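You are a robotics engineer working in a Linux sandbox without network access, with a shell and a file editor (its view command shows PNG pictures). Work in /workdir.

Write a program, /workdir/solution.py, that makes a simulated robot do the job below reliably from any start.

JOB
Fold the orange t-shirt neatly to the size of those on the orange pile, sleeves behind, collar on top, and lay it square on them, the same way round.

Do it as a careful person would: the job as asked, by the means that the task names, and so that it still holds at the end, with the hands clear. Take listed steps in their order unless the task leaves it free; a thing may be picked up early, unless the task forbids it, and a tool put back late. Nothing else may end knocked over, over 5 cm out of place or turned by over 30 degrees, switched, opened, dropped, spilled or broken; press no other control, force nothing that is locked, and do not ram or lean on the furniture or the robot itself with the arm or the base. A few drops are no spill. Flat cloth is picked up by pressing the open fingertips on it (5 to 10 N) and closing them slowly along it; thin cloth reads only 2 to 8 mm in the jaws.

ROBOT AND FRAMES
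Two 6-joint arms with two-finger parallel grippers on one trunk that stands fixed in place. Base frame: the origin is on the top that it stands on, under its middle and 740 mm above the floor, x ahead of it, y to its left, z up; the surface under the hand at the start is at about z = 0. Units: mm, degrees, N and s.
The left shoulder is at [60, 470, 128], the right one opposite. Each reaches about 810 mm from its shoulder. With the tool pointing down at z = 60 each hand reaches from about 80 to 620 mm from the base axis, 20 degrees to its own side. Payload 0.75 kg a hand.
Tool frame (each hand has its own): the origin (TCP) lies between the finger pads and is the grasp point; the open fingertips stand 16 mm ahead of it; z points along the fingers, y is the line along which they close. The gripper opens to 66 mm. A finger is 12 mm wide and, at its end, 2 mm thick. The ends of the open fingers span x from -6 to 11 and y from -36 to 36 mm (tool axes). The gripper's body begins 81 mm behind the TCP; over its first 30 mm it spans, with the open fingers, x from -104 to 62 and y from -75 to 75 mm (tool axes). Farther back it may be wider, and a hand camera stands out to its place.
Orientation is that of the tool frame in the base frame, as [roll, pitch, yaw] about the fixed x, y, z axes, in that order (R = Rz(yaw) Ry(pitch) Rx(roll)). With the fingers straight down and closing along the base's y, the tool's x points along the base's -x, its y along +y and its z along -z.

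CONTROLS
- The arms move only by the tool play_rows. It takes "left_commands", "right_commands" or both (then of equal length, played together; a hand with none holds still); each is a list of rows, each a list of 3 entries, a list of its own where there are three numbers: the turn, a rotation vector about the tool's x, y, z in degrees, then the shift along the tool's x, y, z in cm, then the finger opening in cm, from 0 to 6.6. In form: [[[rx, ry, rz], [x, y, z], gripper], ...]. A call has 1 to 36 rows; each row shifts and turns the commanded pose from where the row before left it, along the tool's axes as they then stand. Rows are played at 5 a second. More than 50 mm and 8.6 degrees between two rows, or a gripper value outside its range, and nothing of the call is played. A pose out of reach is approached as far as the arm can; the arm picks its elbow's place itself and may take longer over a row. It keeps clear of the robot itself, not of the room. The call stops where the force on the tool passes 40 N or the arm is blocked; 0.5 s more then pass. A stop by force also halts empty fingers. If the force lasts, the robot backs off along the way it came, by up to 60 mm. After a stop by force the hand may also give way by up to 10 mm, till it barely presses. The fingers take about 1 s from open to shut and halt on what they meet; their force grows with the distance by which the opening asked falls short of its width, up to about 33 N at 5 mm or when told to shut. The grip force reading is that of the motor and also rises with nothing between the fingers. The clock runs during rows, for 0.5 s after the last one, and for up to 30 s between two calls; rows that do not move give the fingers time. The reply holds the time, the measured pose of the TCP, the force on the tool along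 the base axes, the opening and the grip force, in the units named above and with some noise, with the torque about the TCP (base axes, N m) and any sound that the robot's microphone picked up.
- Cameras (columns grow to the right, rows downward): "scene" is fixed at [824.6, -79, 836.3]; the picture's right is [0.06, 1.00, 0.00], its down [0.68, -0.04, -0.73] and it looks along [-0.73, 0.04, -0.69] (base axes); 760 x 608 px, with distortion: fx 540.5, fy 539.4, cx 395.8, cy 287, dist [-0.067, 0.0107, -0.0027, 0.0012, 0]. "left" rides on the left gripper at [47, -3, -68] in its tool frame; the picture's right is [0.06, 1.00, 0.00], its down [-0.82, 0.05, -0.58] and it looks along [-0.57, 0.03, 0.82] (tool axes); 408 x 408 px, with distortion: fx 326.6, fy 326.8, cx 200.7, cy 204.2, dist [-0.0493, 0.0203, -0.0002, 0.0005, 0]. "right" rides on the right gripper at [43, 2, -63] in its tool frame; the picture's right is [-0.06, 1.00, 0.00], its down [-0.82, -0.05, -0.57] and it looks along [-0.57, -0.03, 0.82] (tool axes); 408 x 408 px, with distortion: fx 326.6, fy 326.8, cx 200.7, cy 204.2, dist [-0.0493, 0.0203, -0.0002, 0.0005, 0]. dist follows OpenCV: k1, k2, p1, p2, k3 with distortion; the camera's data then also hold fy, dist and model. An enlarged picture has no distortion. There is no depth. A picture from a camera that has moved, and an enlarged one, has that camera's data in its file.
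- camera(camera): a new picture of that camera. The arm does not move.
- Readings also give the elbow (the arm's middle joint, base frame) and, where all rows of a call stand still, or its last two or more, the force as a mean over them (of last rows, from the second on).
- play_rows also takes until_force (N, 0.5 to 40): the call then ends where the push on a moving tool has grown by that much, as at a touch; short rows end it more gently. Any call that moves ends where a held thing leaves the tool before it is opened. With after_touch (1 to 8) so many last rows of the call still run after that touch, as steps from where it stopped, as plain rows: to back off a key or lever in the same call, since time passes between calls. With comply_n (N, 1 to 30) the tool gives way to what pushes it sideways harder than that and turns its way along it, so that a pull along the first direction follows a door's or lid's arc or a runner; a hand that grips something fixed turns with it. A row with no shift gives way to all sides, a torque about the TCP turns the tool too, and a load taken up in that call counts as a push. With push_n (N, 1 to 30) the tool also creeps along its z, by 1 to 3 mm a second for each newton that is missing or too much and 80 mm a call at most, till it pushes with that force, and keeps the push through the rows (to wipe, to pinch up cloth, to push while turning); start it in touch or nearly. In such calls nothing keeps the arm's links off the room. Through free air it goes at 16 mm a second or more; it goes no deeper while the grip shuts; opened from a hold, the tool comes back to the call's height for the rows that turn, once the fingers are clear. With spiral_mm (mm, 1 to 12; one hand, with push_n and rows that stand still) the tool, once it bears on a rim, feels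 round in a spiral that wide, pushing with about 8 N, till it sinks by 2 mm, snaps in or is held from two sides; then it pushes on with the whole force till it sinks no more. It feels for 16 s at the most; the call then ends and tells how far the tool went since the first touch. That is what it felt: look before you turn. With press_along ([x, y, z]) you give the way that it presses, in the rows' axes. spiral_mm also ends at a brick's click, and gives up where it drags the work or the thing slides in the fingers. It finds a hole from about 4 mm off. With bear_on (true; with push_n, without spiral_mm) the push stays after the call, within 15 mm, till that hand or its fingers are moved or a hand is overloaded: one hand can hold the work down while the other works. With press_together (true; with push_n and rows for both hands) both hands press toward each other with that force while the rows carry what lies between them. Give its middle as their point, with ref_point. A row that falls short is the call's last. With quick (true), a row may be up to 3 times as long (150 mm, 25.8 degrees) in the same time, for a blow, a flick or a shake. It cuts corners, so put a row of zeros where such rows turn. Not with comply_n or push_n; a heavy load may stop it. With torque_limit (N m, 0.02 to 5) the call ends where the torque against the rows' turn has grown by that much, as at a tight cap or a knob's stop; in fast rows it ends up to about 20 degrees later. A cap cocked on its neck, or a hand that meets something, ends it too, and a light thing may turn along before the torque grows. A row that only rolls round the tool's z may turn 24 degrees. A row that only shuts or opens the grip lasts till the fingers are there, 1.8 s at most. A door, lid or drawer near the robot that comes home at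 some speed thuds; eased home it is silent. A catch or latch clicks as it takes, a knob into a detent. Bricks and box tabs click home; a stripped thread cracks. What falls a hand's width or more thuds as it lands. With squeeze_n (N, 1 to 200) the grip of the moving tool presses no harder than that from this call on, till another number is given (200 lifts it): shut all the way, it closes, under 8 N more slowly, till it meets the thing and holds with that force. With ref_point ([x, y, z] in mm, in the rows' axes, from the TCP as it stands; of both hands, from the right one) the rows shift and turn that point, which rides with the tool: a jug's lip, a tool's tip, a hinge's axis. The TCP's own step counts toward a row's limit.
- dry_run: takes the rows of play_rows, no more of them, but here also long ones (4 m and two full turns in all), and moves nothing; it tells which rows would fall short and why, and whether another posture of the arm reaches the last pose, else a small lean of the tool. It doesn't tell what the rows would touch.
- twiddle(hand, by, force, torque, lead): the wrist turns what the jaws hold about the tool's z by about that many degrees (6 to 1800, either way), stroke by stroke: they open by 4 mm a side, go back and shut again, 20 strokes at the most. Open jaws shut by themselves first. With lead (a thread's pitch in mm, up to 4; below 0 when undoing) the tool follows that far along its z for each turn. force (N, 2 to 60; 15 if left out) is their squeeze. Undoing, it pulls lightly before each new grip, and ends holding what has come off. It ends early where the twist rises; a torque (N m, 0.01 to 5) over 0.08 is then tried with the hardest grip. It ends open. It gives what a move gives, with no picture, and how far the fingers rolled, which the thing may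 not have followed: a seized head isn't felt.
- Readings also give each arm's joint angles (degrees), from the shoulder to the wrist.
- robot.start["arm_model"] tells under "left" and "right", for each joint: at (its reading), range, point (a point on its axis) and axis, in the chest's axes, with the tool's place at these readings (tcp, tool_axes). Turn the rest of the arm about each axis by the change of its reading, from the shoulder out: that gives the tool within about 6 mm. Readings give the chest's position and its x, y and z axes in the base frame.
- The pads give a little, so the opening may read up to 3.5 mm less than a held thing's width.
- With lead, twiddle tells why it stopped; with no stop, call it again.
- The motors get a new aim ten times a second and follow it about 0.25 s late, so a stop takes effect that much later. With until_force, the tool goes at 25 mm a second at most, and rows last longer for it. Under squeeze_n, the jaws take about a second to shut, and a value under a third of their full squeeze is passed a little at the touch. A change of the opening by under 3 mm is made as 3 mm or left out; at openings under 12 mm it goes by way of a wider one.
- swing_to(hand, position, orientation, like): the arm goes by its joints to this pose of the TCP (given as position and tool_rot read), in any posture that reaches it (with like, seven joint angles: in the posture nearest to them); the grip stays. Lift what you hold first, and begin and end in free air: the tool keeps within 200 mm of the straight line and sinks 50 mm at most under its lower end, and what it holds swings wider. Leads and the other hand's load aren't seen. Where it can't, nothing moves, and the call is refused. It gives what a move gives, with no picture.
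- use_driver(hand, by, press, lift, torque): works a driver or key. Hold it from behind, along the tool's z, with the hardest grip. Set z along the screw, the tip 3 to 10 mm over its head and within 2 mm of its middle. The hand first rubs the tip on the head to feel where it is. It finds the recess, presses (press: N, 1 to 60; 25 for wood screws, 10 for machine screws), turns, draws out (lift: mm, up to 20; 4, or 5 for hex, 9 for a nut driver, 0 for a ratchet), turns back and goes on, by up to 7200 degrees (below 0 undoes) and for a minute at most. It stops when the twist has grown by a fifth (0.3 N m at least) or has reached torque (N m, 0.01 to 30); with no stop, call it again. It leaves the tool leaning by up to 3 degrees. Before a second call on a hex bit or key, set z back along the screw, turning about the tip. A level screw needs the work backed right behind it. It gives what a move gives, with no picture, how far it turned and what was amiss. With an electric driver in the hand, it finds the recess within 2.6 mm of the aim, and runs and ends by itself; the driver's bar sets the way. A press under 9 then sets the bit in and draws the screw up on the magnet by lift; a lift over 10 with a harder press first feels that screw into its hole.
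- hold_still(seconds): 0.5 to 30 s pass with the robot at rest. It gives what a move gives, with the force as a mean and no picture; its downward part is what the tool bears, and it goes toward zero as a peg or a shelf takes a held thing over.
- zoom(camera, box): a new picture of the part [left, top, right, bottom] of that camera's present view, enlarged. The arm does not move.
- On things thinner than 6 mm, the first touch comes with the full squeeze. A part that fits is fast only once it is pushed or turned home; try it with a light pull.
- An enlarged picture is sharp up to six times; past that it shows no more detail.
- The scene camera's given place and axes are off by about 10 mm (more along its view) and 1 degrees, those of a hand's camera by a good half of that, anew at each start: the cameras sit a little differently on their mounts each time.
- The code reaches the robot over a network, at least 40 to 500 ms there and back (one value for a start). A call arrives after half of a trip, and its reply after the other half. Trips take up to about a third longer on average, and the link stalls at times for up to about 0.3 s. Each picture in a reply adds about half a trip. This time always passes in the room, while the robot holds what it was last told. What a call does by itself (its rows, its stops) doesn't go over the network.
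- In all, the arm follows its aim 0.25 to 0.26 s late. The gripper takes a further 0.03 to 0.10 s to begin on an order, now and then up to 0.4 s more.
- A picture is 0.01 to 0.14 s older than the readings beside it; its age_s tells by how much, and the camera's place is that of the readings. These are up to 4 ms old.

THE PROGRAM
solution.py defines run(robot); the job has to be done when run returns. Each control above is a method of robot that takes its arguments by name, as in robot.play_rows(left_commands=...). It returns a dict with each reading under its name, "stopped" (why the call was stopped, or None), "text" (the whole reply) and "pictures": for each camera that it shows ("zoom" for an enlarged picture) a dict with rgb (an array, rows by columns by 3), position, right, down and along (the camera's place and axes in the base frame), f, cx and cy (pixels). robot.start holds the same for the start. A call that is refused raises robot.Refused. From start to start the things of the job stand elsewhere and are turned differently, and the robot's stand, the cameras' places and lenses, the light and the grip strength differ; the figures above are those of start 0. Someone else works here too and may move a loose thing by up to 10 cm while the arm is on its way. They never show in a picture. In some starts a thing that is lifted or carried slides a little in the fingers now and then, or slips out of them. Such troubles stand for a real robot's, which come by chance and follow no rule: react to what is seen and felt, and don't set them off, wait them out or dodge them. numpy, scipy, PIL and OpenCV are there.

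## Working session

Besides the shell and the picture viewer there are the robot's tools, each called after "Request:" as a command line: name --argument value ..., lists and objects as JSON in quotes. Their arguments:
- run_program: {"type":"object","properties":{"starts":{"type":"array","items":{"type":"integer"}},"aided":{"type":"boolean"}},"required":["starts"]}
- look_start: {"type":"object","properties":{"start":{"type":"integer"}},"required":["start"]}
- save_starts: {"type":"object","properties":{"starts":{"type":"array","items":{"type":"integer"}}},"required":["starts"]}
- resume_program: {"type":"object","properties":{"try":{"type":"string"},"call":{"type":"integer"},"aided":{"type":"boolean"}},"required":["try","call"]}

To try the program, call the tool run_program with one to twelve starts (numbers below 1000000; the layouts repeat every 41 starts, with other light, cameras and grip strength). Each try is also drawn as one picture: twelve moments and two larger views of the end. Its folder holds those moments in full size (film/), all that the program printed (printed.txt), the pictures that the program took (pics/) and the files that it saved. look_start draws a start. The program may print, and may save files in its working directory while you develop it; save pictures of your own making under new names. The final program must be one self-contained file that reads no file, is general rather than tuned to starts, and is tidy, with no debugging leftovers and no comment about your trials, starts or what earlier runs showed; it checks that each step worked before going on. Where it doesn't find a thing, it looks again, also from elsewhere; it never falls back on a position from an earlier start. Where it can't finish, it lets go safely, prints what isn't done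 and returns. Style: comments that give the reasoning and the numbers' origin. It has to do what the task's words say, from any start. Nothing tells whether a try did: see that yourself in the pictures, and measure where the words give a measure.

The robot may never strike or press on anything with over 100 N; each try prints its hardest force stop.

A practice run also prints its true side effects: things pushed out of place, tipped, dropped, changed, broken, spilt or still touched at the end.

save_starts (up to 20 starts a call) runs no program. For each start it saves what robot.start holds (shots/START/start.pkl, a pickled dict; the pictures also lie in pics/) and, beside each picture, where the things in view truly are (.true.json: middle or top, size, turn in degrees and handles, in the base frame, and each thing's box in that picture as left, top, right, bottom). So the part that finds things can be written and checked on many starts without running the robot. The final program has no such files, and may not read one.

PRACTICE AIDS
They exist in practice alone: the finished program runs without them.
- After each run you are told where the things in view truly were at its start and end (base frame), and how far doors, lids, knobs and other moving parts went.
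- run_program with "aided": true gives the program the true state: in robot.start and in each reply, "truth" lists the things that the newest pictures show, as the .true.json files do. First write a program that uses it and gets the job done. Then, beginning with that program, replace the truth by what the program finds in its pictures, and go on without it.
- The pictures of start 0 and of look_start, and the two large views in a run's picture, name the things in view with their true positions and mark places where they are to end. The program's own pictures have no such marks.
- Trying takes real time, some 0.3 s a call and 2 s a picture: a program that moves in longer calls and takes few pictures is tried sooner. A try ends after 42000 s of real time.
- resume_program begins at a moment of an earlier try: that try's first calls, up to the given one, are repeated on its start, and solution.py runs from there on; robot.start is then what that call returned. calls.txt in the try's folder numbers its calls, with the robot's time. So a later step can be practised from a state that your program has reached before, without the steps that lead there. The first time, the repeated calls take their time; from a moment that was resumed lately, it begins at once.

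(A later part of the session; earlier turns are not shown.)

```bash
cd /workdir/dev; cat u.py p.py y.py; cat big.py brief.py build.sh r.py e22.py
```

```text
# ---------------------------------------------------------------------------
# Sliding the pile
# ---------------------------------------------------------------------------
# The pile may lie where the shirt has to be spread, or where only one arm reaches. So it is slid
# aside, or within reach of both, and back to its place in the end. Pushed by two open fingertips
# it moves like a car: straight on or in a bend, but hardly sideways.

PUSH_Z = 1.5         # any higher, and the fingertips would slip in between the shirts
PUSH_RUN = 32.0      # they come down this far behind the pile
PUSH_LEANS = (16.0, 24.0, 32.0)  # the least lean keeps the tips down best; more keeps the hand off the top shirt
SPIN_RADIUS = 105.0  # how far from its middle the pile bears on the table, on average
HOPELESS = 36.0      # in pushes, the cost of a pose that leads nowhere
# A lattice of poses: x, y and heading.
LATTICE_FROM, LATTICE_STEP, LATTICE_SHAPE = np.array([-120.0, -700.0, 0.0]), np.array([20.0, 20.0, 10.0]), (42, 71, 36)
LATTICE = LATTICE_FROM + LATTICE_STEP * np.moveaxis(np.indices(LATTICE_SHAPE), 0, -1)


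def lattice_cells(poses):
    cells = np.rint((poses - LATTICE_FROM) / LATTICE_STEP).astype(np.int32)
    return np.ravel_multi_index(tuple(np.moveaxis(cells, -1, 0)), LATTICE_SHAPE, mode=('clip', 'clip', 'wrap'))


def lattice_value(values, poses):
    cells = np.moveaxis((poses - LATTICE_FROM) / LATTICE_STEP, -1, 0)
    return ndimage.map_coordinates(values.reshape(LATTICE_SHAPE), cells, order=1, mode='grid-wrap')


def composed(poses, local):
    """Poses (..., n, 3) given in the axes of other poses (..., 3), in the table's axes."""
    return np.concatenate([placed(local[..., :2], poses[..., :2], directions_of(poses[..., 2])),
                           poses[..., None, 2:] + local[..., 2:]], -1)


@cache
def push_reach(hand):
    """Whether the hand can push, at each pose of the lattice."""
    axes = [tool_axes(LATTICE[0, 0, :, 2] + 90 * (1 - flip), flip * lean) for flip in (1, -1) for lean in PUSH_LEANS[::2]]
    return np.any([reaches(hand, lifted(LATTICE[..., :2], PUSH_Z), each, 36) for each in axes], 0).ravel()


class Pushes:
    """A set of pushes on the pile's four sides, in its own axes."""

    def __init__(self, pile, lengths, swings, slants, count):
        """swings: how far it turns. slants: its course off the side's normal; at more than
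        about 10 degrees the fingertips would slip along the cloth."""
        face, length, swing, slant = (part.reshape(-1, 1) for part in np.meshgrid([0, 90, 180, 270], lengths, swings, slants))
        depth, breadth = np.where(face % 180 == 0, [[[pile.length]], [[pile.width]]], [[[pile.width]], [[pile.length]]]) / 2
        # To turn the pile, the force has to pass its middle on the outside of the bend.
        aside = -SPIN_RADIUS**2 * np.radians(swing) / length - depth * np.tan(np.radians(slant))
        most = breadth - FULLY_OPEN / 2 - 18
        parts = np.r_[0, np.linspace(0, 1, count)]
        chords = length * parts * np.sinc(swing * parts / 360)
        ways = np.dstack([chords[..., None] * directions_of(face + slant + swing * parts / 2), swing * parts])
        contacts = np.dstack(np.broadcast_arrays(-depth - PUSH_RUN * (np.arange(count + 1) == 0), np.clip(aside, -most, most), 0))
        fingers = composed(ways + face[..., None] * (0, 0, 1), contacts[:, :, None])[:, :, 0]
        good = (np.abs(aside) < most + 15)[:, 0]
        self.ways, self.fingers = ways[good, 2:], fingers[good]
        self.costs = (1 + length / 600 + (slant / 10)**2 + 0.3 * (aside / 70)**2)[good, 0]
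        # A long push misses by about a step of the lattice.
        self.doubts = np.minimum(length / 300 + np.abs(swing) / 120, 1)[good, 0]


class Haul:
    """How many pushes it takes from every pose of the pile to a goal, misses included."""

    def __init__(self, room, pile, shirt, goal_costs):
        """shirt: a box to keep clear of, or None. goal_costs rates poses; inf where they are no goal."""
        self.shirt, self.goal_costs, self.visited = shirt, goal_costs, []
        to_shirt = signed_distance(polygon_mask(shirt.corners())) if shirt else np.full(TO_ROBOT.shape, 999.0)
        # On a short table the pile may stand out over the far edge a little.
        to_far = room.far_edge - GRID[..., 0]
        clearance = np.minimum.reduce([TO_ROBOT, room.to_ends + 15, to_shirt - 8, to_far + np.clip(590 - room.far_edge, 0, 75)])
        gaps = np.ravel([map_value(clearance, placed(pile.rim(), part[..., :2], directions_of(part[..., 2]))).min(-1)
                         for part in LATTICE])
        on_table = (room.far_edge - LATTICE[..., 0] > 55).ravel()
        self.risks = np.where((gaps > -16) & on_table, (np.maximum(25 - gaps, 0) / 22)**2, np.inf)
        free = map_value(np.minimum.reduce([TO_ROBOT - 25, room.to_ends + 15, to_far - 15, to_shirt - 25]), LATTICE[..., :2]) > 0
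        self.pushable = [free.ravel() & push_reach(hand) for hand in HANDS]

        pushes = Pushes(pile, [20, 40, 70, 110, 160, 220], [0, 10, -10, 20, -20, 40, -40, 60, -60], [0], 5)
        states = np.nonzero(np.isfinite(self.risks))[0]
        poses = LATTICE.reshape(-1, 3)
        moves = []
        for chunk in np.array_split(states, 1 + len(states) // 200):
            costs, ends = self._outcomes(poses[chunk], pushes)
            moves.append((chunk, np.float32(costs), np.int32(lattice_cells(ends))))
        goals = goal_costs(poses[states])
        self.further, values = np.full((2, len(self.risks)), HOPELESS, np.float32)
        for _ in range(24):
            values[states] = np.minimum(goals, self.further[states])
            self.blurred = ndimage.gaussian_filter(values.reshape(LATTICE_SHAPE), (0.8, 0.8, 0.5), mode='wrap').ravel()
            at_risk = self.blurred - values
            for chunk, costs, ends in moves:
                self.further[chunk] = (costs + values[ends] + pushes.doubts * at_risk[ends]).min(1, initial=HOPELESS)

    def _outcomes(self, poses, pushes):
        """For each of the poses and each push: its cost, and the pose after it."""
        ways = composed(poses[:, None], pushes.ways)
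        fingers = lattice_cells(composed(poses[:, None], pushes.fingers))
        possible = np.any([pushable[fingers].all(-1) for pushable in self.pushable], 0)
        return np.where(possible, pushes.costs + self.risks[lattice_cells(ways)].max(-1), np.inf), ways[:, :, -1]

    def remaining(self, poses):
        return lattice_value(self.blurred, poses)

    def next_push(self, pile):
        """The Carry of the best push from here, with the pose that it should lead to; or None."""
        pushes = Pushes(pile, np.arange(16.0, 235, 12), np.arange(-60.0, 61, 4), [0, 5, -5], 11)
        (costs,), (ends,) = self._outcomes(pile.pose[None], pushes)
        # The lattice may promise more than the arms can do; they must not go to and fro for that.
        self.visited.append(pile.pose)
        again = sum((distance(ends[:, :2], pose[:2]) < 35) & (np.abs(wrap(ends[:, 2] - pose[2])) < 10) for pose in self.visited)
        values = np.minimum(self.goal_costs(ends), lattice_value(self.further, ends) + 1.5 * again)
        totals = costs + values + pushes.doubts * np.maximum(self.remaining(ends) - values, 0)

        def build(n):
            poses = composed(pile.pose, pushes.fingers[n])
            # The fingers are to touch the pile, the rest of the hand is not.
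            boxes = [(pile, 2, slice(len(HAND_BALLS) - 2))] + [(self.shirt,)] * bool(self.shirt)
            for lean in PUSH_LEANS:
                way = np.c_[lifted(poses[:, :2], 0.0), poses[:, 2], np.full(len(poses), lean)]
                if carry := easiest(Carry({hand: way}, FULLY_OPEN, 20.0, (0,), level=True, give=9.0, hover_z=125.0, boxes=boxes)
                                    for hand in HANDS):
                    carry.leads_to = ends[n]
                    log('  push to', ends[n], 'total %.1f' % totals[n], 'lean', lean)  #D
                    return carry
            return None

        traits = pushes.fingers[:, (0, -1)].reshape(-1, 6) / 25
        return first_possible(np.where(totals < HOPELESS - 6, 8 * totals, np.inf), build, traits, tries=60)


def push(arms, carry):
    (hand, path), = carry.paths.items()
    hover(arms, carry)
    felt = feel_table(arms, carry.postures(1))
    count = np.clip(distance(*carry.ways[hand][[2, -1], :2]) // 45, 1, 5)
    stretches = [[1, 2], *np.array_split(np.arange(3, len(path)), int(count))]
    glide(arms, [[carry.postures(number) for number in stretch] for stretch in stretches],
          {hand: felt[hand] + PUSH_Z}, carry.pace, most=(32, 9))
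    let_go(arms, [hand], FULLY_OPEN, {hand: np.r_[-24 * toward(carry.ways[hand][-1, 3]), 12]})


# ---------------------------------------------------------------------------
# The pile
# ---------------------------------------------------------------------------

SMALLEST_GARMENT = 12000.0  # mm^2 of table that even a tight heap covers


def pieces(mask, neck=0):
    """The mask's garments, largest first, holes filled and parted where thinner than twice neck."""
    mask = ndimage.binary_fill_holes(mask)
    cores, count = ndimage.label(grown(mask, -neck) if neck else mask)
    nearest = ndimage.distance_transform_edt(cores == 0, return_distances=False, return_indices=True)
    owner = cores[tuple(nearest)] * mask
    found = []
    for number in np.nonzero(np.bincount(owner.ravel())[1:] * CELL**2 > SMALLEST_GARMENT)[0] + 1:
        found.append(largest(owner == number))
    return sorted(found, key=area, reverse=True)


def middle_of(mask):
    return GRID[mask].mean(0).astype(float)


def largest(mask):
    parts, _ = ndimage.label(mask)
    return parts == 1 + np.argmax(np.bincount(parts.ravel(), minlength=2)[1:])


def print_marks(table, mask):
    """The light and the dark part of the print on a garment."""
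    inner = grown(mask, -6) & table.known & ~table.orange
    red, blue = table.colour[..., 0], table.colour[..., 2]
    cloth_red = np.median(red[mask & table.orange])
    return [largest(grown(grown(inner & part, -2), 2)) for part in (blue > 0.7 * cloth_red, red < 0.7 * cloth_red)]


def print_place(table, mask):
    """The print's middle and its direction, from the light part to the dark one, or None."""
    light, dark = print_marks(table, mask)
    if area(light) < 400 or area(dark) < 100:
        return None
    return (middle_of(light) + middle_of(dark)) / 2, unit(middle_of(dark) - middle_of(light))


class Stack:
    """A folded shirt or a pile of them: a box with its collar toward up."""

    def __init__(self, centre, up, width, length, top):
        self.centre, self.up, self.width, self.length, self.top = centre, up, width, length, top

    @classmethod
    def around(cls, mask, up, top):
        """The box round a mask, squared to its long sides, which run roughly along up."""
        points = outline(mask)
        for _ in range(2):
            along, across = ((points - middle_of(mask)) @ np.array([up, left_of(up)]).T).T
            middle = np.abs(along) < 0.33 * np.ptp(along)
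            slopes = [np.polyfit(along[middle & side], across[middle & side], 1)[0] for side in (across > 0, across < 0)]
            up = unit(up + np.mean(slopes) * left_of(up))
        axes = np.array([up, left_of(up)])
        local = points @ axes.T
        low, high = np.percentile(local, [1, 99], axis=0)
        sides = local[np.abs(local[:, 0] - (low + high)[0] / 2) < 0.38 * (high - low)[0], 1]
        low[1], high[1] = (np.median(sides[beyond]) for beyond in (sides < sides.mean(), sides > sides.mean()))
        return cls((low + high) / 2 @ axes, up, (high - low)[1], (high - low)[0], top)

    def point(self, local):
        return self.centre + local @ np.array([self.up, left_of(self.up)])

    def local(self, points):
        return (points - self.centre) @ np.array([self.up, left_of(self.up)]).T

    def corners(self, margin=0.0):
        reach = np.array([self.up * (self.length / 2 + margin), left_of(self.up) * (self.width / 2 + margin)])
        return self.centre + np.array([[1, 1], [1, -1], [-1, -1], [-1, 1]]) @ reach

    def rim(self):
        """Points all round it, in its own axes."""
        steps = np.array([[a, b] for a in (-1, -0.4, 0.4, 1) for b in (-1, -0.4, 0.4, 1) if 1 in (abs(a), abs(b))])
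        return steps * (self.length / 2, self.width / 2)

    def box(self, margin):
        return np.vstack([lifted(self.corners(margin), z) for z in (0.0, self.top)])

    @property
    def pose(self):
        return np.r_[self.centre, heading(self.up)]

    def at(self, pose):
        return Stack(pose[:2], toward(pose[2]), self.width, self.length, self.top)


def hull_of(points):
    return polygon_mask(cv2.convexHull(np.float32(points))[:, 0])


def box_round(mask, top=75.0):
    """The smallest box round a garment, as high as a heap; None for an empty mask."""
    if not mask.any():
        return None
    centre, (length, width), angle = cv2.minAreaRect(outline(mask).astype(np.float32))
    return Stack(np.array(centre), toward(angle), width, length, top)


def squareness(mask):
    return area(mask) / np.prod(cv2.minAreaRect(outline(mask).astype(np.float32))[1])


def printed_stack(table, mask):
    """The folded shirt that mask shows, or None. The print's dark part lies nearer to the collar."""
    found = print_place(table, mask)
    return Stack.around(mask, found[1], table.z) if found and squareness(mask) > 0.8 else None


def find_pile(table, within=True):
    """The pile and the other garments on a map."""
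    garments = sorted(pieces(table.orange & within, neck=35), key=squareness, reverse=True)
    for number, mask in enumerate(garments):
        if pile := printed_stack(table, mask):
            return pile, garments[:number] + garments[number + 1:]
    return None, garments


# ---------------------------------------------------------------------------
# Looking
# ---------------------------------------------------------------------------

class Outlooks:
    """Many postures in which a hand's camera looks down at the table."""

    def __init__(self, hand, arms, picture):
        tcp, axes = arms.read_pose(hand)
        view = View(picture, hand, {})
        mount, mount_axes = (view.position - tcp) @ axes, axes.T @ view.axes
        x, y, z, bearing, slant, roll = np.random.default_rng(0).uniform(
            (40, -200, 270, 0, 0, 0), (680, 480, 600, 360, 42, 360), (24000, 6)).T
        places = np.c_[x, SIDE[hand] * y, z]
        camera_axes = turn(2, bearing) @ turn(1, 180 - slant) @ turn(2, roll)
        tool = camera_axes @ mount_axes.T
        q = inverse(hand, places - tool @ mount, tool)
        good = np.nonzero((q[:, 2] > 34) & (q[:, 4] > 22) & (np.abs(q[:, 3]) < 85) & (np.abs(q[:, 5]) < 150))[0]
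        good = good[allowed(hand, q[good]) & (fingertip(hand, q[good])[:, 2] > 180)]
        self.joints, self.places, self.axes = q[good], places[good], camera_axes[good]

    def quality(self, points):
        """How well each posture shows each point: 0 where hidden, up to 1 from straight above."""
        rays = points - self.places[:, None]
        x, y, depth = np.moveaxis(rays @ self.axes, -1, 0)
        x, y = x / np.maximum(depth, 1), y / np.maximum(depth, 1)
        # The picture spans 0.62 focal lengths to each side; the rest is left for the pose's errors.
        shown = (np.maximum(np.abs(x), np.abs(y)) < 0.56) & ~behind_fingers(1.15 * x, y + 0.04)
        return shown * (-unit(rays)[..., 2])**2


class Eyes:
    def __init__(self, robot, arms):
        self.robot, self.arms = robot, arms
        self.errors = {camera: np.zeros(12) for camera in CAMERAS}
        self.outlooks = {hand: Outlooks(hand, arms, robot.start['pictures'][hand]) for hand in HANDS}

    def take(self, camera):
        readings = {hand: self.arms.read_joints(hand) for hand in HANDS}
        return View(self.robot.camera(camera=camera)['pictures'][camera], camera, readings).correct(self.errors)

    def take_from(self, hand, q):
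        """A picture from this posture, or None if the arm cannot get there."""
        if self.arms.route(hand, q) is None:
            self.arms.go_park(other(hand))
        with suppress(Blocked):
            if self.arms.travel(hand, q):
                # The picture is up to 0.14 s older than the camera's place, so the arm has to be at rest.
                self.arms.play([({hand: q}, None, ROW_MM)])
                return self.take(hand)
        return None

    def ranked_outlooks(self, points):
        """(score, hand, posture), best first; a short way there counts a little."""
        points = points[::1 + len(points) // 120]
        found = []
        for hand in HANDS:
            outlooks = self.outlooks[hand]
            shown = outlooks.quality(points).mean(1)
            scores = shown * (1 - np.abs(outlooks.joints - self.arms.aim(hand)).max(1) / 1500)
            found += [(scores[i], hand, outlooks.joints[i]) for i in np.argsort(-scores)[:6] if shown[i] > 0]
        return sorted(found, key=lambda entry: -entry[0])

    def view_of(self, points):
        """A new picture that shows as much of these points as one picture can, or None."""
        for _, hand, q in self.ranked_outlooks(points):
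            if view := self.take_from(hand, q):
                return view
        return None

    def fill(self, table, wanted, most):
        """Adds views to the map until the cells that wanted(table) asks for are seen well."""
        for _ in range(most):
            missing = grown(wanted(table) & ~table.well_seen, -4)
            if area(missing) < 200:
                break
            view = self.view_of(lifted(GRID[missing], table.z))
            if view is None:
                break
            table.add(view)
            if area(missing & table.well_seen) < 0.1 * area(missing):
                break
        return table

    def varied_views(self, hand, centres, count, seed):
        """Views of the cloth from postures as unlike each other as can be, which tells the errors apart."""
        outlooks = self.outlooks[hand]
        ring = np.array([70 * toward(angle) for angle in range(0, 360, 45)])
        shown = [(outlooks.quality(lifted(centre + ring, FEATURE_Z)) > 0.45).all(1)
                 & (distance(outlooks.places, lifted(centre, FEATURE_Z)) < 520) for centre in centres]
        candidates = outlooks.joints[np.any(shown, 0)]
        if not len(candidates):
            return []
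        scaled = candidates / (candidates.std(0) + 5)
        chosen = [seed % len(candidates)]
        while len(chosen) < count:
            chosen.append(int(np.argmax(distance(scaled[:, None], scaled[chosen]).min(1))))
        views = []
        while chosen:
            nearest = min(chosen, key=lambda i: np.abs(candidates[i] - self.arms.aim(hand)).max())
            chosen.remove(nearest)
            views.append(self.take_from(hand, candidates[nearest]))
        self.arms.go_park(hand)
        return [view for view in views if view]


def other(hand):
    return HANDS[hand == 'left']
exec(open('/workdir/dev/looks.py').read().split("if __name__")[0])
def fine(f,centre=None,half=270,cell=0.7):
    D=pickle.load(open(f,'rb')); vs=[mkview(d) for d in D['views']]; z=D.get('z',CLOTH_Z)
    if D.get('tag')=='pile':
        centre=D['centre']; z=min(z,55.)
        for t in D['truth'] or []:
            if 'folded' in t['name']: centre=np.array(t['centre'][:2])
    if centre is None:
        _,p,T=load_look(f); o=outline(pieces(T.orange&~polygon_mask(p.corners(14)))[0]); centre=(o.min(0)+o.max(0))/2
    P=lifted(plane_grid((-half,half),(-half,half),cell)+centre,z); acc=0; W=1e-9
    for v in vs:
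        r=distance(P,v.position); w=((v.sample(v.unhidden().astype(np.float32),P)>0.99)*((v.position[2]-z)/r)**8*(400/r)**2)**3
        acc=acc+w[...,None]*v.sample(v.rgb,P); W=W+w
    im=show(acc/W[...,None])
    q=lambda p:tuple(int(a) for a in (im.shape[0]-1-(np.array(p[:2])-centre+half)/cell)[::-1])
    for t in D['truth'] or []:
        if 'own_corners' in t:
            for k,c in enumerate(t['own_corners']): cv2.circle(im,q(c),3,(255,0,0) if k<2 else (0,0,255),-1)
            cv2.circle(im,q(t['neck']),3,(0,160,0),-1)
        if 'folded' in t['name']:
            cv2.polylines(im,[np.int32([q(c) for c in Stack(np.array(t['centre'][:2]),toward(t['yaw']+90.),189,229,0).corners()])],True,(0,255,255) if t['centre'][2]>20 else (0,120,120),1)
    if D.get('tag')!='pile':
        for g in D.get('marks',[]): cv2.drawMarker(im,q(g),(0,0,0),cv2.MARKER_CROSS,8)
    cv2.putText(im,f.split('runs/')[1][:-4].replace('_start',' ').replace('/look',':')+' '+str(D.get('tag')),(3,14),0,.5,(255,0,0),1)
    return im
if __name__=='__main__':
    # big.py cell half cols RUN_startS:look ...
    cell,half,cols=float(sys.argv[1]),float(sys.argv[2]),int(sys.argv[3]); ims=[]
    for a in sys.argv[4:]:
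        d,ns=a.split(':')
        for n in ns.split(','): ims.append(fine(f'/workdir/runs/{d}/look{int(n):02d}.pkl',None,half,cell))
    save('/tmp/a.png',tile(ims,cols))
import sys,glob,re
run=sys.argv[1]
for d in ([f'/workdir/runs/{run}_start{s}' for s in sys.argv[2:]] or sorted(glob.glob(f'/workdir/runs/{run}_*'))):
    out=[]
    for l in open(d+'/log.txt'):
        w=l.split()
        if l.startswith('LOOK'): out.append('['+w[1]+']')
        elif l.startswith('CARRY'): out.append(w[1]+'('+''.join(h[0] for h in ('left','right') if h in l)+')')
        elif l.startswith('PUSH'): out.append('push'+(w[1][2] if w[1]!='None' else '-NONE'))
        elif l.startswith('  area'): out.append(f'a{w[1]} m{w[3][1:]} f{w[5]}')
        elif l.startswith('  flat?'): out.append('flaws'+w[2])
        elif l.startswith(('BLOCKED','MISF','GIVE','  folded','  LAID','  HOME','  NOTE')): out.append('<'+' '.join(l.split())[:50]+'>')
    print(d.split('_')[-1]+':',' '.join(out)); print()
#!/bin/bash
# usage: build.sh files...   (concatenates into solution.py)
cd /workdir/dev; cat "$@" > ../solution.py; python -m py_compile ../solution.py && wc -l ../solution.py


def restore(robot, path, start, z=None):
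    """Debug only: a Job from a stored look."""
    D = pickle.load(open(path, 'rb')); S = pickle.load(open('/workdir/shots/%d/start.pkl' % (start % 41), 'rb'))
    class Fake: pass
    fake = Fake(); fake.start = S
    job = Job(fake)
    job.arms.robot = job.eyes.robot = robot
    job.arms.reply = robot.start
    job.arms.commanded = D['commanded']
    job.arms.opening = {h: 66.0 for h in HANDS}
    job.eyes.errors = D['errors']; job.arms.offset = {h: D['errors'][h][:6] for h in HANDS}
    stack = lambda d: Stack(**{k: d[k] for k in ('centre', 'up', 'width', 'length', 'top')})
    job.far_edge = D["edge"]; job.set_pile(stack(D['pile'])); job.tag = 'restored'
    if D.get('home'): job.home = stack(D['home'])
    if 'free' in D: FREE_Y[:] = D['free']
    def mk(d):
        v = View.__new__(View); v.__dict__.update(d); return v
    job.table = TableMap([mk(d) for d in D['views']], z or D.get('z', CLOTH_Z), pile=job.pile)
    job.mask = pieces(job.table.orange & ~polygon_mask(job.pile.corners(14)))[0]
    return job


PEEK = True
def run(robot):
    global FROM_FOLD, SCOOP_DEPTH
    FROM_FOLD, SCOOP_DEPTH = 148.0, 36.0
    job = restore(robot, '/workdir/runs/031_start2/look11.pkl', 2)
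    job.pile = job.pile.at(job.pile.pose)
    stack = job.folded_shirt()
    def planned(pile):
        return abs(pile.centre[1]) < 130 and plan_transfer(stack, job.mask, pile)
    job.slide_pile(planned, partial(job.haul_to, stack), most=8)
    job.tag = 'transfer'
    job.attempt(transfer, planned(job.pile))
    job.mask = np.zeros_like(job.mask)
    job.pile = job.pile.at(job.pile.pose); job.pile.top += FOLDED_TOP
    job.measure_pile(job.pile)
    job.arms.go_park()
    job.eyes.take('scene')
    side_views(job)


def side_views(job):
    for hand in HANDS:
        o = job.eyes.outlooks[hand]
        c = lifted(job.pile.centre, 60.0)
        rays = unit(c - o.places)
        score = o.quality(lifted(job.pile.corners(), 60.0)).min(1) > 0
        cost = np.where(score, -rays[:, 2] + distance(o.places, c) / 1500, 9)
        job.eyes.take_from(hand, o.joints[cost.argmin()])
        job.arms.go_park(hand)
```

```bash
cd /workdir/runs/033_start2; ls pics | grep -v json | tail -30; cat log.txt | cut -c1-220 | tail -50
```

```text
305_left.png
308_left.png
321_left.png
336_left.png
349_scene.png
350_left.png
352_scene.png
353_left.png
355_scene.png
356_left.png
358_scene.png
359_left.png
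364_scene.png
365_left.png
372_left.png
375_right.png
378_scene.png
381_left.png
385_right.png
  play t=624.8 rows 4 sim 1.5 real 3 l tip [459.5 172.    5. ] err [-0.6  3.2  1.3] F [-5.2  5.5  1. ] w 66.0/0
  play t=626.3 rows 4 sim 1.5 real 2 l tip [463.1 129.5   5.1] err [0.6 4.  1.6] F [-5.7  5.5  2.1] w 66.0/0
  play t=627.2 rows 1 sim 0.9 real 1 l tip [463.1 129.4   5.1] err [0.6 3.9 1.6] F [-4.6  5.2  1.7] w 66.0/0
  play t=629.0 rows 5 sim 1.8 real 2 l tip [459.7 150.8  68.3] err [ -4.3   1.2 -12.4] F [ 0.4  0.  -3.8] w 66.0/0
  play t=632.2 rows 13 sim 3.2 real 2 l tip [300.1 420.2 267.9] err [ 0.1  0.7 -2.1] F [ 4.7 -1.2  2.4] w 66.0/0
  play t=635.8 rows 14 sim 3.6 real 2 l tip [392.1 203.3 499.6] err [-1.   5.2 -1.8] F [-7.5  0.4 -7.1] w 66.0/0
  play t=636.7 rows 1 sim 0.9 real 1 l tip [392.  202.9 500.6] err [-1.   4.8 -0.9] F [-6.7  1.4 -7. ] w 66.0/0
LOOK 3 pile 1 t 636.7 01:20 [([183.0, 1.0, 14.0], 36.0, 0.29)]
  seen [441.6  33.3 176.8] 186 x 218 expected [440.1  40.4 175.7]
pile [441.6  33.3 176.8] 177 x 224 edge 586.0 []
CARRY transfer 0.10 {'right': (array([ 140.1,  -98.3,   25.4, -179.9]), array([ 410. ,  -11.2,   73. , -183.2])), 'left': (array([ 139.8,  103.2,   25.4, -359.9]), array([ 415.1,   80.1,   73. , -363.2]))}
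  play t=641.6 rows 19 sim 4.9 real 3 r tip [141.9 -99.  117.1] err [ 1.7 -0.9  6.6] F [0.9 0.4 2. ] w 59.5/0
  play t=646.0 rows 18 sim 4.4 real 3 l tip [142.7 101.1 110.3] err [ 2.5 -1.9 -0.4] F [ 3.3 -4.9 -1. ] w 59.8/0
  play t=647.5 rows 4 sim 1.5 real 1 l tip [140.4 100.3  52.5] err [ 0.8 -2.9  4.9] F [-0.4 -0.9  3.1] w 59.8/0 r tip [142.  -97.6  53.6] err [1.8 0.6 6.2] F [0.4 1.7 2.4] w 59.5/0
  play t=649.0 rows 4 sim 1.5 real 1 l tip [142.1 103.2  27.7] err [ 2.7 -2.8  8.3] F [-1.4  6.9 12.8] w 59.5/0 r tip [141.8 -97.5  26.9] err [3.4 1.2 9. ] F [-0.4 -7.4 12.6] w 59.2/0
  felt {'right': np.float64(1.4898831316088739), 'left': np.float64(2.2832524460601498)}
  play t=650.1 rows 2 sim 1.1 real 1 l tip [141.3 105.9  27.6] err [ 1.2  2.8 -4. ] F [ 0.4 -0.1 -6.7] w 59.8/0 r tip [ 139.7 -101.3   28.1] err [-0.5 -2.9 -2.5] F [-0.8  0.7 -4.9] w 59.5/0
  play t=651.2 rows 2 sim 1.1 real 1 l tip [141.6  91.7  35.4] err [2.3 1.9 2. ] F [-0.6  3.8  1.3] w 59.8/0 r tip [141.9 -89.   33.3] err [ 1.5 -4.2  1.9] F [-1.  -4.7  1.8] w 59.5/0
  play t=652.3 rows 2 sim 1.1 real 6 l tip [140.6  79.7  30.8] err [2.3 2.1 1.9] F [-0.9  3.6  2.1] w 59.8/0 r tip [141.2 -75.5  29.7] err [ 1.6 -4.1  1.9] F [-1.  -4.7  1.6] w 59.5/0
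  play t=653.4 rows 2 sim 1.1 real 16 l tip [139.7  67.8  30.1] err [1.7 2.5 2.1] F [-0.2  3.9  3.1] w 59.8/0 r tip [140.6 -63.4  29.1] err [ 1.6 -4.7  1.9] F [-0.9 -4.9  1.9] w 59.5/0
  play t=654.5 rows 2 sim 1.1 real 16 l tip [140.2  55.3  28.5] err [2.  2.3 0.9] F [0.2 5.1 2.1] w 59.8/0 r tip [140.2 -51.1  28.6] err [ 1.5 -5.   1.6] F [ 0.4 -4.6  2.6] w 59.5/0
  play t=655.5 rows 2 sim 1.0 real 17 l tip [140.1  44.2  29.8] err [2.2 3.2 1.3] F [-1.1  5.   1.7] w 59.8/0 r tip [141.2 -37.7  28.9] err [ 2.5 -4.   1.7] F [-0.8 -5.9  1.8] w 59.5/0
  play t=657.2 rows 1 sim 1.7 real 34 l tip [139.4  43.   29.9] err [1.6 2.  1.5] F [-1.4  2.6  1.5] w 7.5/33 r tip [140.7 -36.9  28.1] err [ 2.1 -3.2  0.8] F [ 0.2 -4.4  1. ] w 9.9/33
  scooped {'left': (array([139.4,  43. ,  29.9]), 7.5), 'right': (array([140.7, -36.9,  28.1]), 9.9)}
  play t=659.6 rows 6 sim 2.4 real 46 l tip [156.7  50.8 130.7] err [-3.1  2.7 -9.4] F [ 0.1 -1.4 -3.6] w 7.5/33 r tip [156.5 -47.5 132.1] err [-3.4 -4.  -7.7] F [-0.6  0.2 -3. ] w 9.9/33
  play t=661.9 rows 5 sim 2.3 real 37 l tip [175.8  49.3 207.4] err [-4.   0.8 -9.1] F [-0.3  0.5 -3.8] w 7.5/33 r tip [176.5 -45.8 207.2] err [-3.4 -2.4 -9.4] F [-1.5  0.6 -5. ] w 9.9/33
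  play t=667.2 rows 20 sim 5.3 real 102 l tip [546.   73.1 215.4] err [-1.9  0.5 -1.7] F [-11.4   4.4  -3. ] w 7.5/33 r tip [538.4 -16.5 216.8] err [-4.5  2.2  0.1] F [-12.4  -6.4  -3. ] w 9.9/33
  play t=668.9 rows 2 sim 1.7 real 26 l tip [544.4  74.9 180.7] err [  3.9   1.7 -13.9] F [14.  -6.4  0.5] w 7.5/33 r tip [532.6 -16.9 192.8] err [-2.9  1.4 -0.8] F [-12.   -5.7  -2.8] w 9.9/33
  play t=670.8 rows 6 sim 1.9 real 43 l tip [456.8  77.  133.7] err [ 2.4  0.1 -8.2] F [ 7.4 -5.1 -1.5] w 7.5/32 r tip [455.  -14.5 124.4] err [ 2.2 -0.2 -9.1] F [ 8.8  5.7 -2.1] w 9.9/33
  play t=672.1 rows 3 sim 1.3 real 32 l tip [429.1  78.9  98.6] err [ 1.4  0.2 -7.3] F [ 7.4 -3.7 -2.5] w 7.5/33 r tip [426.9 -13.8  97.2] err [ 2.5 -1.5 -7.2] F [ 7.7  5.6 -2.6] w 9.9/33
  play t=673.2 rows 2 sim 1.1 real 27 l tip [414.5  80.4  76.8] err [ 1.   0.8 -6. ] F [ 7.5 -3.7 -2.8] w 7.5/33 r tip [411.8 -12.2  78.3] err [ 3.2 -1.6 -3.4] F [ 6.3  4.3 -1.5] w 9.9/33
  play t=674.8 rows 1 sim 1.6 real 24 l tip [412.9  80.7  76.7] err [-0.5  1.  -6.1] F [ 2.7 -0.5 -2.4] w 30.3/0 r tip [411.6 -12.2  77.9] err [ 2.9 -1.6 -3.9] F [ 6.6  4.2 -1.4] w 29.9/0
  play t=676.9 rows 7 sim 2.1 real 32 l tip [412.9 134.2 153.6] err [ -3.5  -0.3 -10.3] F [ 0.2 -0.5 -4.3] w 30.3/0 r tip [403.4 -66.2 152.4] err [ -2.1  -0.5 -10.3] F [-0.8 -0.7 -4.3] w 29.9/0
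  play t=679.4 rows 9 sim 2.5 real 2 l tip [300.6 417.7 265.5] err [ 0.7 -1.8 -4.7] F [ 3.6 -0.8  1.2] w 66.0/0
  play t=682.1 rows 10 sim 2.7 real 2 r tip [ 301.2 -417.9  271.1] err [1.3 1.9 1.1] F [1.2 0.6 0.5] w 66.0/0
  play t=685.7 rows 14 sim 3.6 real 2 l tip [391.4 203.  499.6] err [-1.7  4.9 -1.8] F [-6.8  0.8 -5.8] w 66.0/0
  play t=686.6 rows 1 sim 0.9 real 1 l tip [391.  203.  500.3] err [-2.1  4.9 -1.1] F [-7.3  1.  -5.9] w 66.0/0
  play t=690.9 rows 16 sim 4.3 real 2 r tip [564.7 -64.  212.3] err [-2.9 -2.2  0.8] F [-9.3 -3.9 -1.2] w 66.0/0
  play t=691.8 rows 1 sim 0.9 real 1 r tip [565.5 -63.6 213.4] err [-2.1 -1.8  1.8] F [-8.2 -4.7 -0.6] w 66.0/0
LOOK 4 pile 2 t 691.8 01:29 [([453.0, 27.0, 59.0], 85.0, 0.28)]
  seen [439.7  32.  176.7] 204 x 226 expected [441.6  33.3 176.8]
pile [439.7  32.  176.7] 177 x 224 edge 586.0 [array([445.,  31., 177.]), array([442.,  36., 177.])]
  play t=695.6 rows 14 sim 3.8 real 2 l tip [302.1 418.9 266.4] err [ 2.2 -0.5 -3.7] F [ 4.3 -0.8  2.2] w 66.0/0
  play t=699.5 rows 16 sim 3.9 real 2 r tip [ 300.5 -419.6  271.5] err [0.4 0.1 1.5] F [5.2 1.  2.9] w 66.0/0
  play t=706.0 rows 26 sim 6.5 real 3 l tip [107.  151.7 252.7] err [1.2 2.  1.1] F [ 0.1 -1.5  0.9] w 66.0/0
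  play t=706.9 rows 1 sim 0.9 real 1 l tip [106.5 151.8 252.2] err [0.7 2.1 0.6] F [-0.5 -1.   1.4] w 66.0/0
  play t=713.1 rows 26 sim 6.2 real 3 l tip [299.2 422.2 263.1] err [-0.5  2.5 -7.1] F [ 1.5 -0.6 -2.7] w 66.0/0
  play t=717.4 rows 18 sim 4.3 real 3 r tip [ 267.  -281.2  262.9] err [-1.9 -0.3  3.2] F [4.7 0.2 1.2] w 66.0/0
  play t=718.3 rows 1 sim 0.9 real 1 r tip [ 267.2 -281.1  263.3] err [-1.7 -0.2  3.5] F [4.4 0.1 1.7] w 66.0/0
  play t=722.8 rows 18 sim 4.5 real 3 r tip [ 295.9 -421.   269.9] err [-4.1 -1.3 -0.1] F [-3.4 -1.6 -3.6] w 66.0/0
```

```bash
cd /workdir/dev; python - <<'E'
import cv2,numpy as np
d='/workdir/runs/033_start2/pics/'
def sc(n):
    im=cv2.imread(d+n); return cv2.resize(im[150:480,220:600],(570,495),interpolation=cv2.INTER_CUBIC)
def h(n):
    im=cv2.imread(d+n); return cv2.resize(im,(495,495),interpolation=cv2.INTER_CUBIC)
r1=np.hstack([sc(n) for n in ('352_scene.png','355_scene.png','358_scene.png')])
r2=np.hstack([sc(n) for n in ('364_scene.png','378_scene.png')]+[np.pad(h('372_left.png'),((0,0),(0,75),(0,0)))])
r3=np.hstack([np.pad(h(n),((0,0),(0,75),(0,0))) for n in ('375_right.png','381_left.png','385_right.png')])
cv2.imwrite('/tmp/a.png',np.vstack([r1,r2,r3]))
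E
```

```text
(no output)
```

View /tmp/a.png

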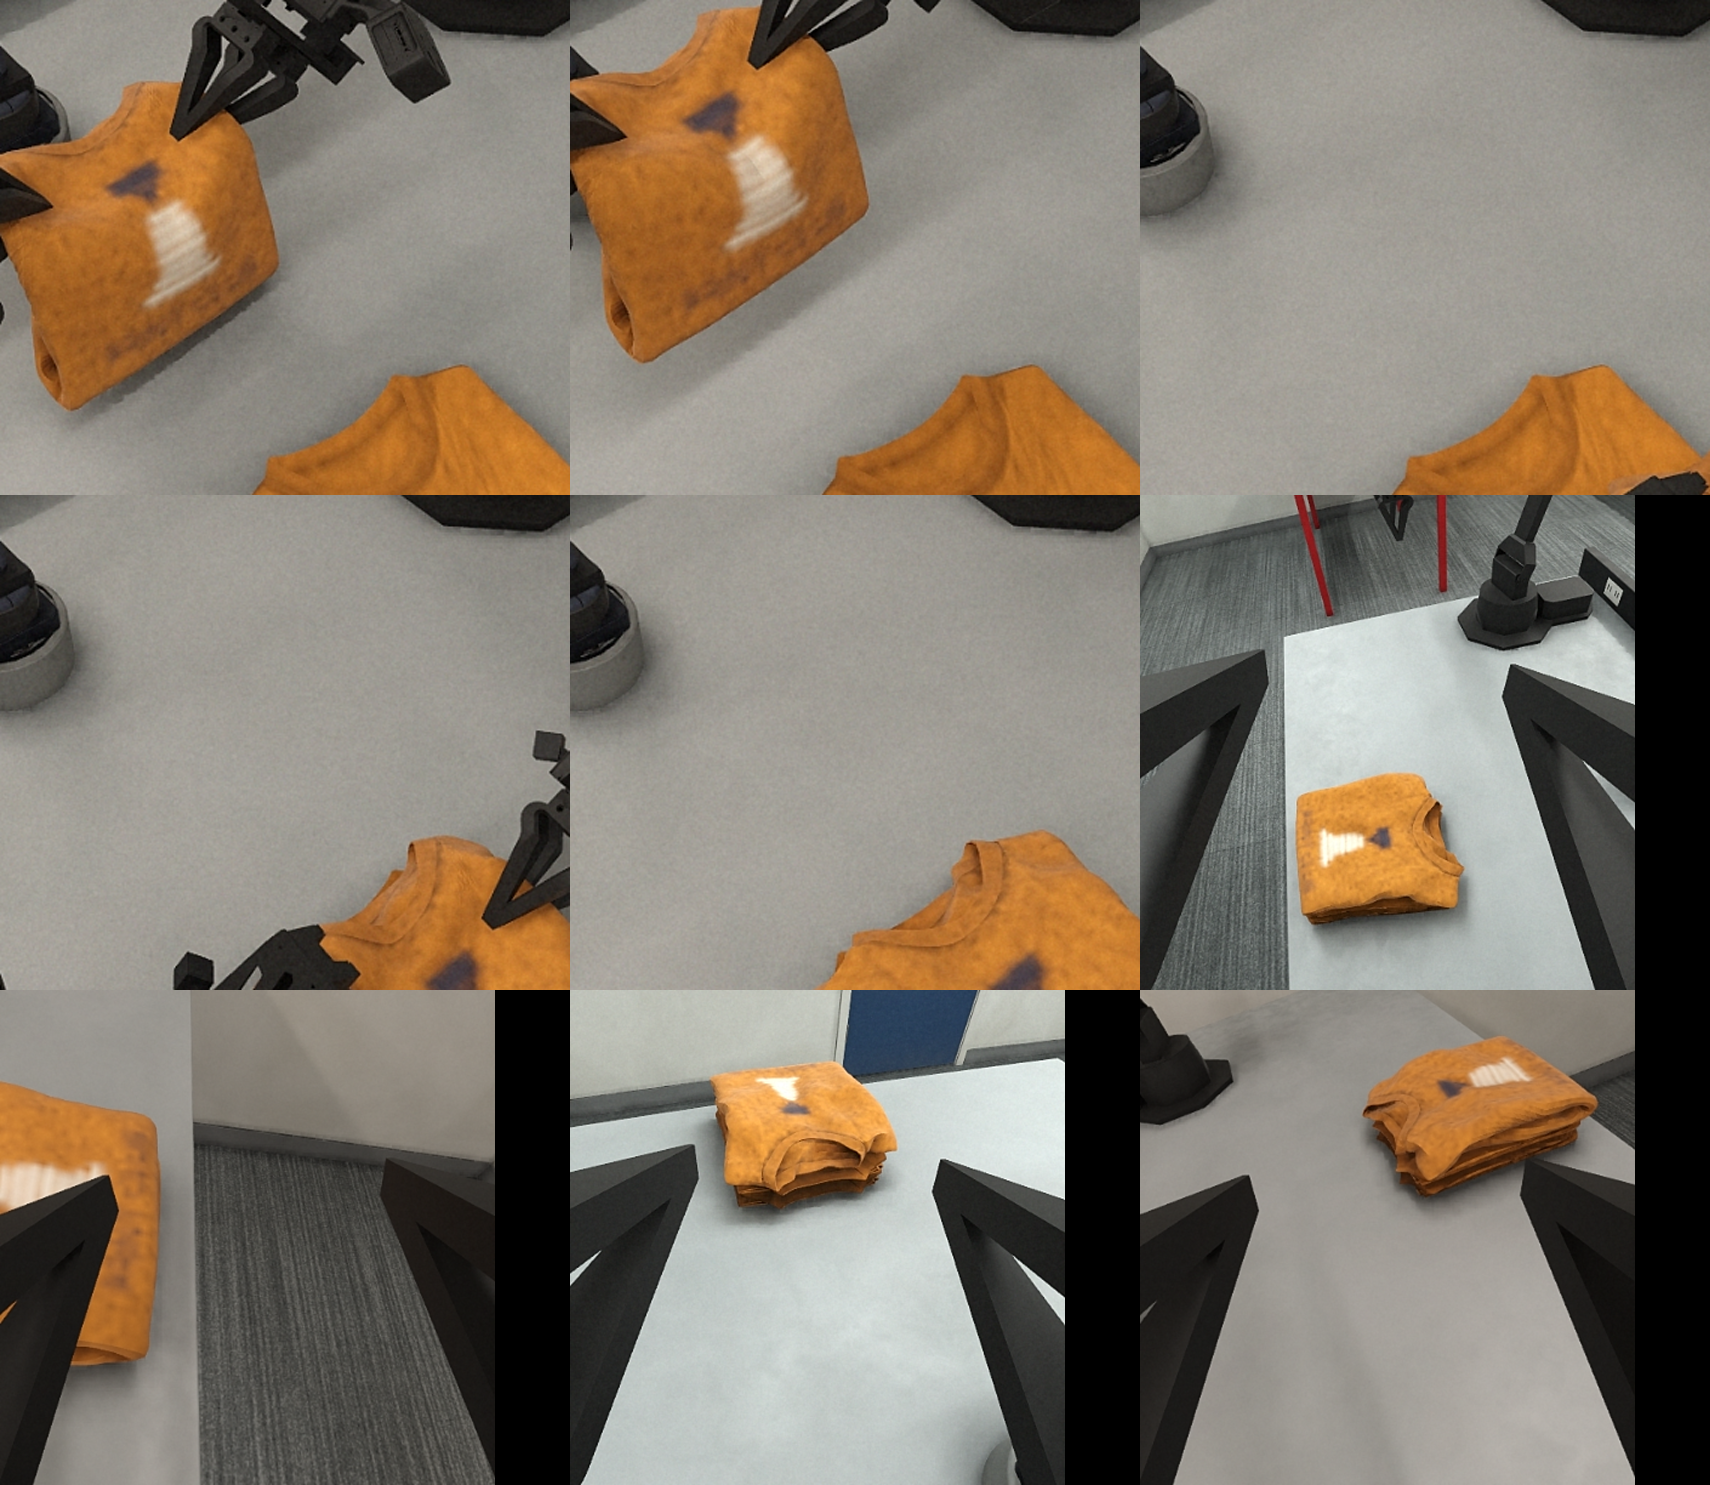

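```bash
cd /workdir/dev; cp /workdir/runs/031_start2/look11.pkl /tmp/l11.pkl; python big.py 0.6 170 2 031_start2:11 033_start2:4
```

```text
(no output)
```

View /tmp/a.png

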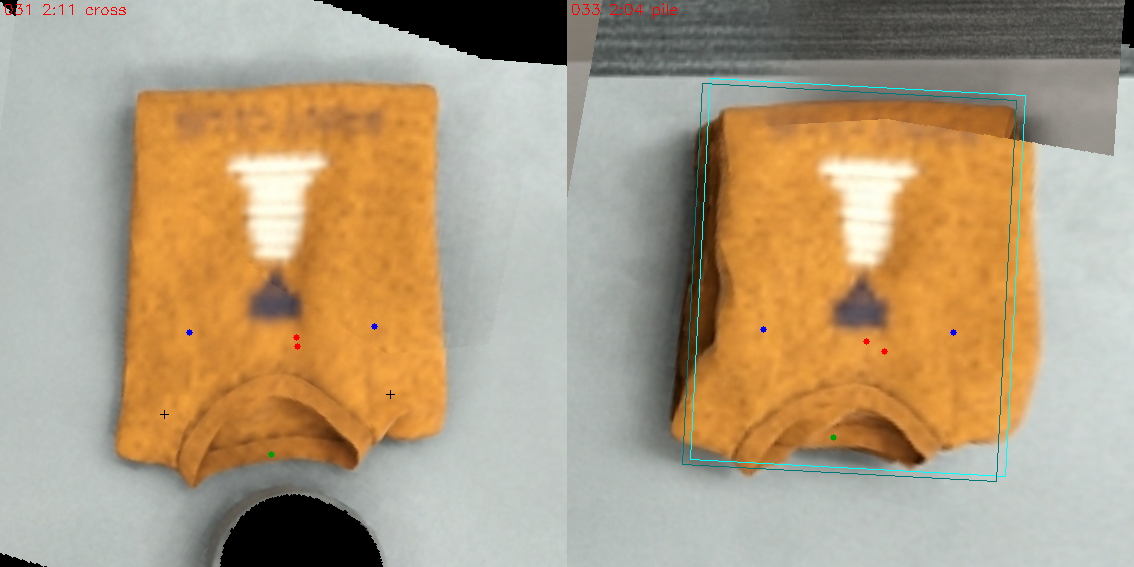

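```bash
cd /workdir/dev; python brief.py 031; cat s.py | head -60
```

```text
start0: [1] [2] pushr [3] pushl [4] pushr [5] a29 m.58 f-1 hang(l) [6] a44 m.61 f1 hang(l) [7] a54 m.73 f-1 ends(lr) [8] a103 m.93 f-1 cuffs(lr) [9] a111 m.94 f-1 across(lr) [10] a97 m.89 f-1 hem(lr) [11] flaws10 side+1(lr) [12] side-1(lr) [13] <MISFOLDED> pushr <BLOCKED stopped in row 4 (right hand): the force o> [14] pushr <GIVE UP the pile is not to be seen>

start1: [1] a29 m.51 f-1 hang(r) [2] a47 m.64 f1 hang(r) [3] a49 m.65 f-1 ends(lr) [4] a80 m.91 f1 ends(lr) [5] a87 m.96 f1 cuffs(lr) [6] a93 m.87 f-1 hem(lr) [7] flaws13 side-1(lr) [8] side+1(lr) [9] <MISFOLDED> <HOME True None [308.8 396.8 174.5]>

start11: [1] a29 m.55 f1 hang(r) [2] a47 m.62 f1 hang(r) [3] a58 m.75 f1 ends(lr) [4] a103 m.92 f-1 cuffs(lr) [5] a112 m.96 f-1 across(lr) [6] a95 m.88 f-1 hem(lr) [7] flaws2 side-1(lr) <HOME True None [314.5 476.5 154.2]>

start12: [1] [2] pushr <BLOCKED stopped in row 2 (right hand): the force o> [3] pushr [4] pushr [5] pushr [6] a29 m.46 f1 hang(l) [7] a46 m.63 f-1 hang(l) [8] a45 m.62 f-1 ends(lr) [9] a94 m.93 f1 cuffs(lr) [10] a105 m.94 f-1 across(lr) [11] a95 m.85 f-1 hem(lr) [12] flaws3 side+1(lr) <BLOCKED right hand out of reach, approached as far> [13] side+1(l) [14] side-1(lr) [15] cross(lr) <BLOCKED the fingers caught no cloth> [16] cross(lr) [17] <folded 173 x 233 sticks 21 square 0.83 [152.1 0.1 > [18] pushr [19] transfer(lr) [20] <LAID off [9.3 0.9] 1.6> pushr <BLOCKED right hand out of reach, approached as far> [21] pushl [22] pushr [23] pushr [24] pushl <BLOCKED stopped in row 3 (left hand): the force on> [25] pushl <BLOCKED stopped in row 3 (left hand): the force on> <GIVE UP the pile is not to be seen>

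start17: [1] [2] pushl [3] pushl [4] a29 m.46 f1 hang(r) [5] a41 m.57 f1 hang(r) [6] a52 m.66 f-1 ends(lr) [7] a103 m.93 f1 cuffs(lr) [8] a105 m.95 f-1 hem(lr) [9] flaws5 side+1(lr) [10] side-1(lr) [11] cross(lr) [12] <folded 185 x 219 sticks 13 square 0.87 [ 174.7 -6.> [13] pushl [14] transfer(lr) [15] <LAID off [6.1 3.6] -4.4> pushl [16] pushl [17] pushl [18] pushl [19] pushl [20] pushl [21] pushl [22] pushl [23] pushl <BLOCKED stopped in row 4 (left hand): the force on> [24] pushl <BLOCKED stopped in row 4 (left hand): the force on> [25] pushl [26] pushl <BLOCKED stopped in row 3 (left hand): the force on> [27] pushl <GIVE UP the pile is not to be seen>

start2: [1] [2] pushl [3] a30 m.47 f1 hang(r) [4] a40 m.54 f-1 hang(r) [5] a43 m.60 f1 ends(lr) [6] a76 m.87 f-1 cuffs(lr) [7] a115 m.95 f-1 hem(lr) [8] flaws2 side+1(lr) [9] side-1(lr) [10] cross(lr) [11] <folded 186 x 238 sticks 8 square 0.88 [ 169. 3. -1> [12] pushl [13] pushl <BLOCKED stopped in row 4 (left hand): the force on> [14] pushl [15] transfer(lr) [16] <LAID off [-1.7 3.6] -2.4> pushl [17] pushl [18] pushl [19] <HOME True [306.6 345.1 152. ] [312.3 352.5 159.8]>

start20: [1] a30 m.47 f1 hang(l) [2] a47 m.65 f-1 hang(r) [3] a55 m.72 f-1 ends(lr) [4] a75 m.85 f-1 hem(lr) [5] flaws32 a118 m.90 f-1 hem(lr) [6] flaws18 side+1(lr) [7] side-1(lr) <HOME True None [329.4 548. 169.4]>

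start27: [1] [2] pushr [3] pushl [4] pushr <BLOCKED stopped in row 2 (right hand): the force o> [5] pushr [6] pushr <BLOCKED stopped in row 3 (right hand): the force o> [7] pushr [8] a29 m.56 f-1 hang(l) [9] a47 m.65 f1 hang(l) [10] a56 m.71 f-1 ends(lr) [11] a104 m.95 f-1 cuffs(lr) [12] a110 m.94 f-1 across(lr) [13] a94 m.87 f-1 hem(lr) [14] flaws5 side+1(lr) [15] side-1(lr) [16] cross(lr) [17] <folded 208 x 222 sticks 14 square 0.85 [ 173.7 -25> [18] pushr [19] push-NONE push-NONE <HOME False [ 213.1 -251.2 12.5] [ 540.4 -108.3 146> <GIVE UP the pile cannot be brought within reach>

start35: [1] [2]

start5: [1] [2]

start8: [1] a30 m.55 f1 hang(l) [2] a47 m.65 f-1 hang(r) [3] a72 m.83 f-1 hang(r) [4] a53 m.69 f-1 hang(r) [5] a53 m.73 f1 hang(r) [6] a57 m.72 f1 hang(r) [7] a50 m.67 f-1 hang(r) [8] a48 m.65 f1 hang(r) [9] a57 m.69 f1 ends(lr) [10] a104 m.94 f1 cuffs(lr) [11] a106 m.95 f-1 across(lr) [12] a91 m.87 f-1 hem(lr) [13] flaws10 side+1(lr) [14] side-1(lr) [15] <MISFOLDED> <HOME True None [ 318.2 410.2 -169.5]>

start9: [1] a30 m.48 f1 hang(r) [2] a43 m.59 f1 hang(r) [3] a53 m.67 f-1 ends(lr) [4] a68 m.81 f1 ends(lr) [5] a65 m.77 f1 ends(lr) [6] a65 m.77 f1 ends(lr) [7] hang(r) [8] a47 m.62 f1 ends(lr) [9] a92 m.94 f1 cuffs(lr) [10] a104 m.94 f-1 hem(lr) [11] flaws3 side+1(lr) <BLOCKED right hand out of reach, approached as far> [12] side-1(lr) [13] cross(lr) [14] <folded 178 x 231 sticks 20 square 0.84 [ 155.7 -8.> [15] [16] pushl [17] transfer(lr) [18] <LAID off [-2.6 4.5] -2.0> pushl [19] pushl [20] <HOME True [ 418.2 397.3 -173.5] [ 416.3 390. -166.>



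# ---------------------------------------------------------------------------
# How the shirt lies
# ---------------------------------------------------------------------------

# Half of the flat shirt's outline, measured on a map: x from the hem to the collar, y across.
HEM, ARMPIT, CUFF_LOW, CUFF_TOP, SHOULDER_SEAM, NECK_SIDE, NECK = HALF_OUTLINE = np.array(
    [[0, 157], [252, 159], [248, 200], [332, 246], [390, 140], [432, 53], [418, 0]], float)
PATTERN = np.vstack([HALF_OUTLINE, HALF_OUTLINE[-2::-1] * (1, -1)])
PATTERN_DISTANCE = signed_distance(polygon_mask(PATTERN))
PATTERN_MIDDLE = middle_of(PATTERN_DISTANCE < 0)


def mirrored(point, side):
    return point * np.array([1, side])


class Lie:
    """The pattern on the table; what would lie beyond a straight fold is turned over it."""

    def __init__(self, x, y, angle, fold_angle=0.0, fold_at=5000.0):
        self.origin, self.angle = np.array([x, y]), angle
        self.up = toward(angle)
        self.axes = np.array([self.up, left_of(self.up)])
        self.normal, self.fold_at = toward(fold_angle), fold_at
        self.match = 0.0

    def on_pattern(self, points):
        return (points - self.origin) @ self.axes.T + PATTERN_MIDDLE

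    def unfolded(self, pattern_points):
        return (pattern_points - PATTERN_MIDDLE) @ self.axes + self.origin

    def beyond(self, points):
        return (points - self.origin) @ self.normal - self.fold_at

    def turned_over(self, points):
        return points - 2 * self.beyond(points)[..., None] * self.normal

    def on_table(self, pattern_points):
        points = self.unfolded(pattern_points)
        return np.where(self.beyond(points)[..., None] > 0, self.turned_over(points), points)

    def layer_distances(self, points):
        return [map_value(PATTERN_DISTANCE, self.on_pattern(at)) for at in (points, self.turned_over(points))]

    def outline_distance(self, points):
        return np.maximum(np.minimum(*self.layer_distances(points)), self.beyond(points))

    def is_free(self, pattern_point):
        """Whether this corner has no other layer over or under it, or lies at the fold's end."""
        point = self.on_table(pattern_point[None])
        return max(self.layer_distances(point))[0] > 12 or abs(self.beyond(point)[0]) < 35


def fit_lie(mask, guesses):
    """The Lie that matches the mask best, refined from each of the guesses of its numbers."""
    near = grown(mask, 70)[::4, ::4]
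    points, seen = GRID[::4, ::4][near].astype(float), signed_distance(mask)[::4, ::4][near]
```

```bash
cd /workdir/dev; python big.py 1.25 270 4 031_start0:11,13 031_start1:7,9 031_start12:12,15,17 031_start17:9,11,12 031_start27:14,16,17 031_start9:11,13,14
```

```text
(no output)
```

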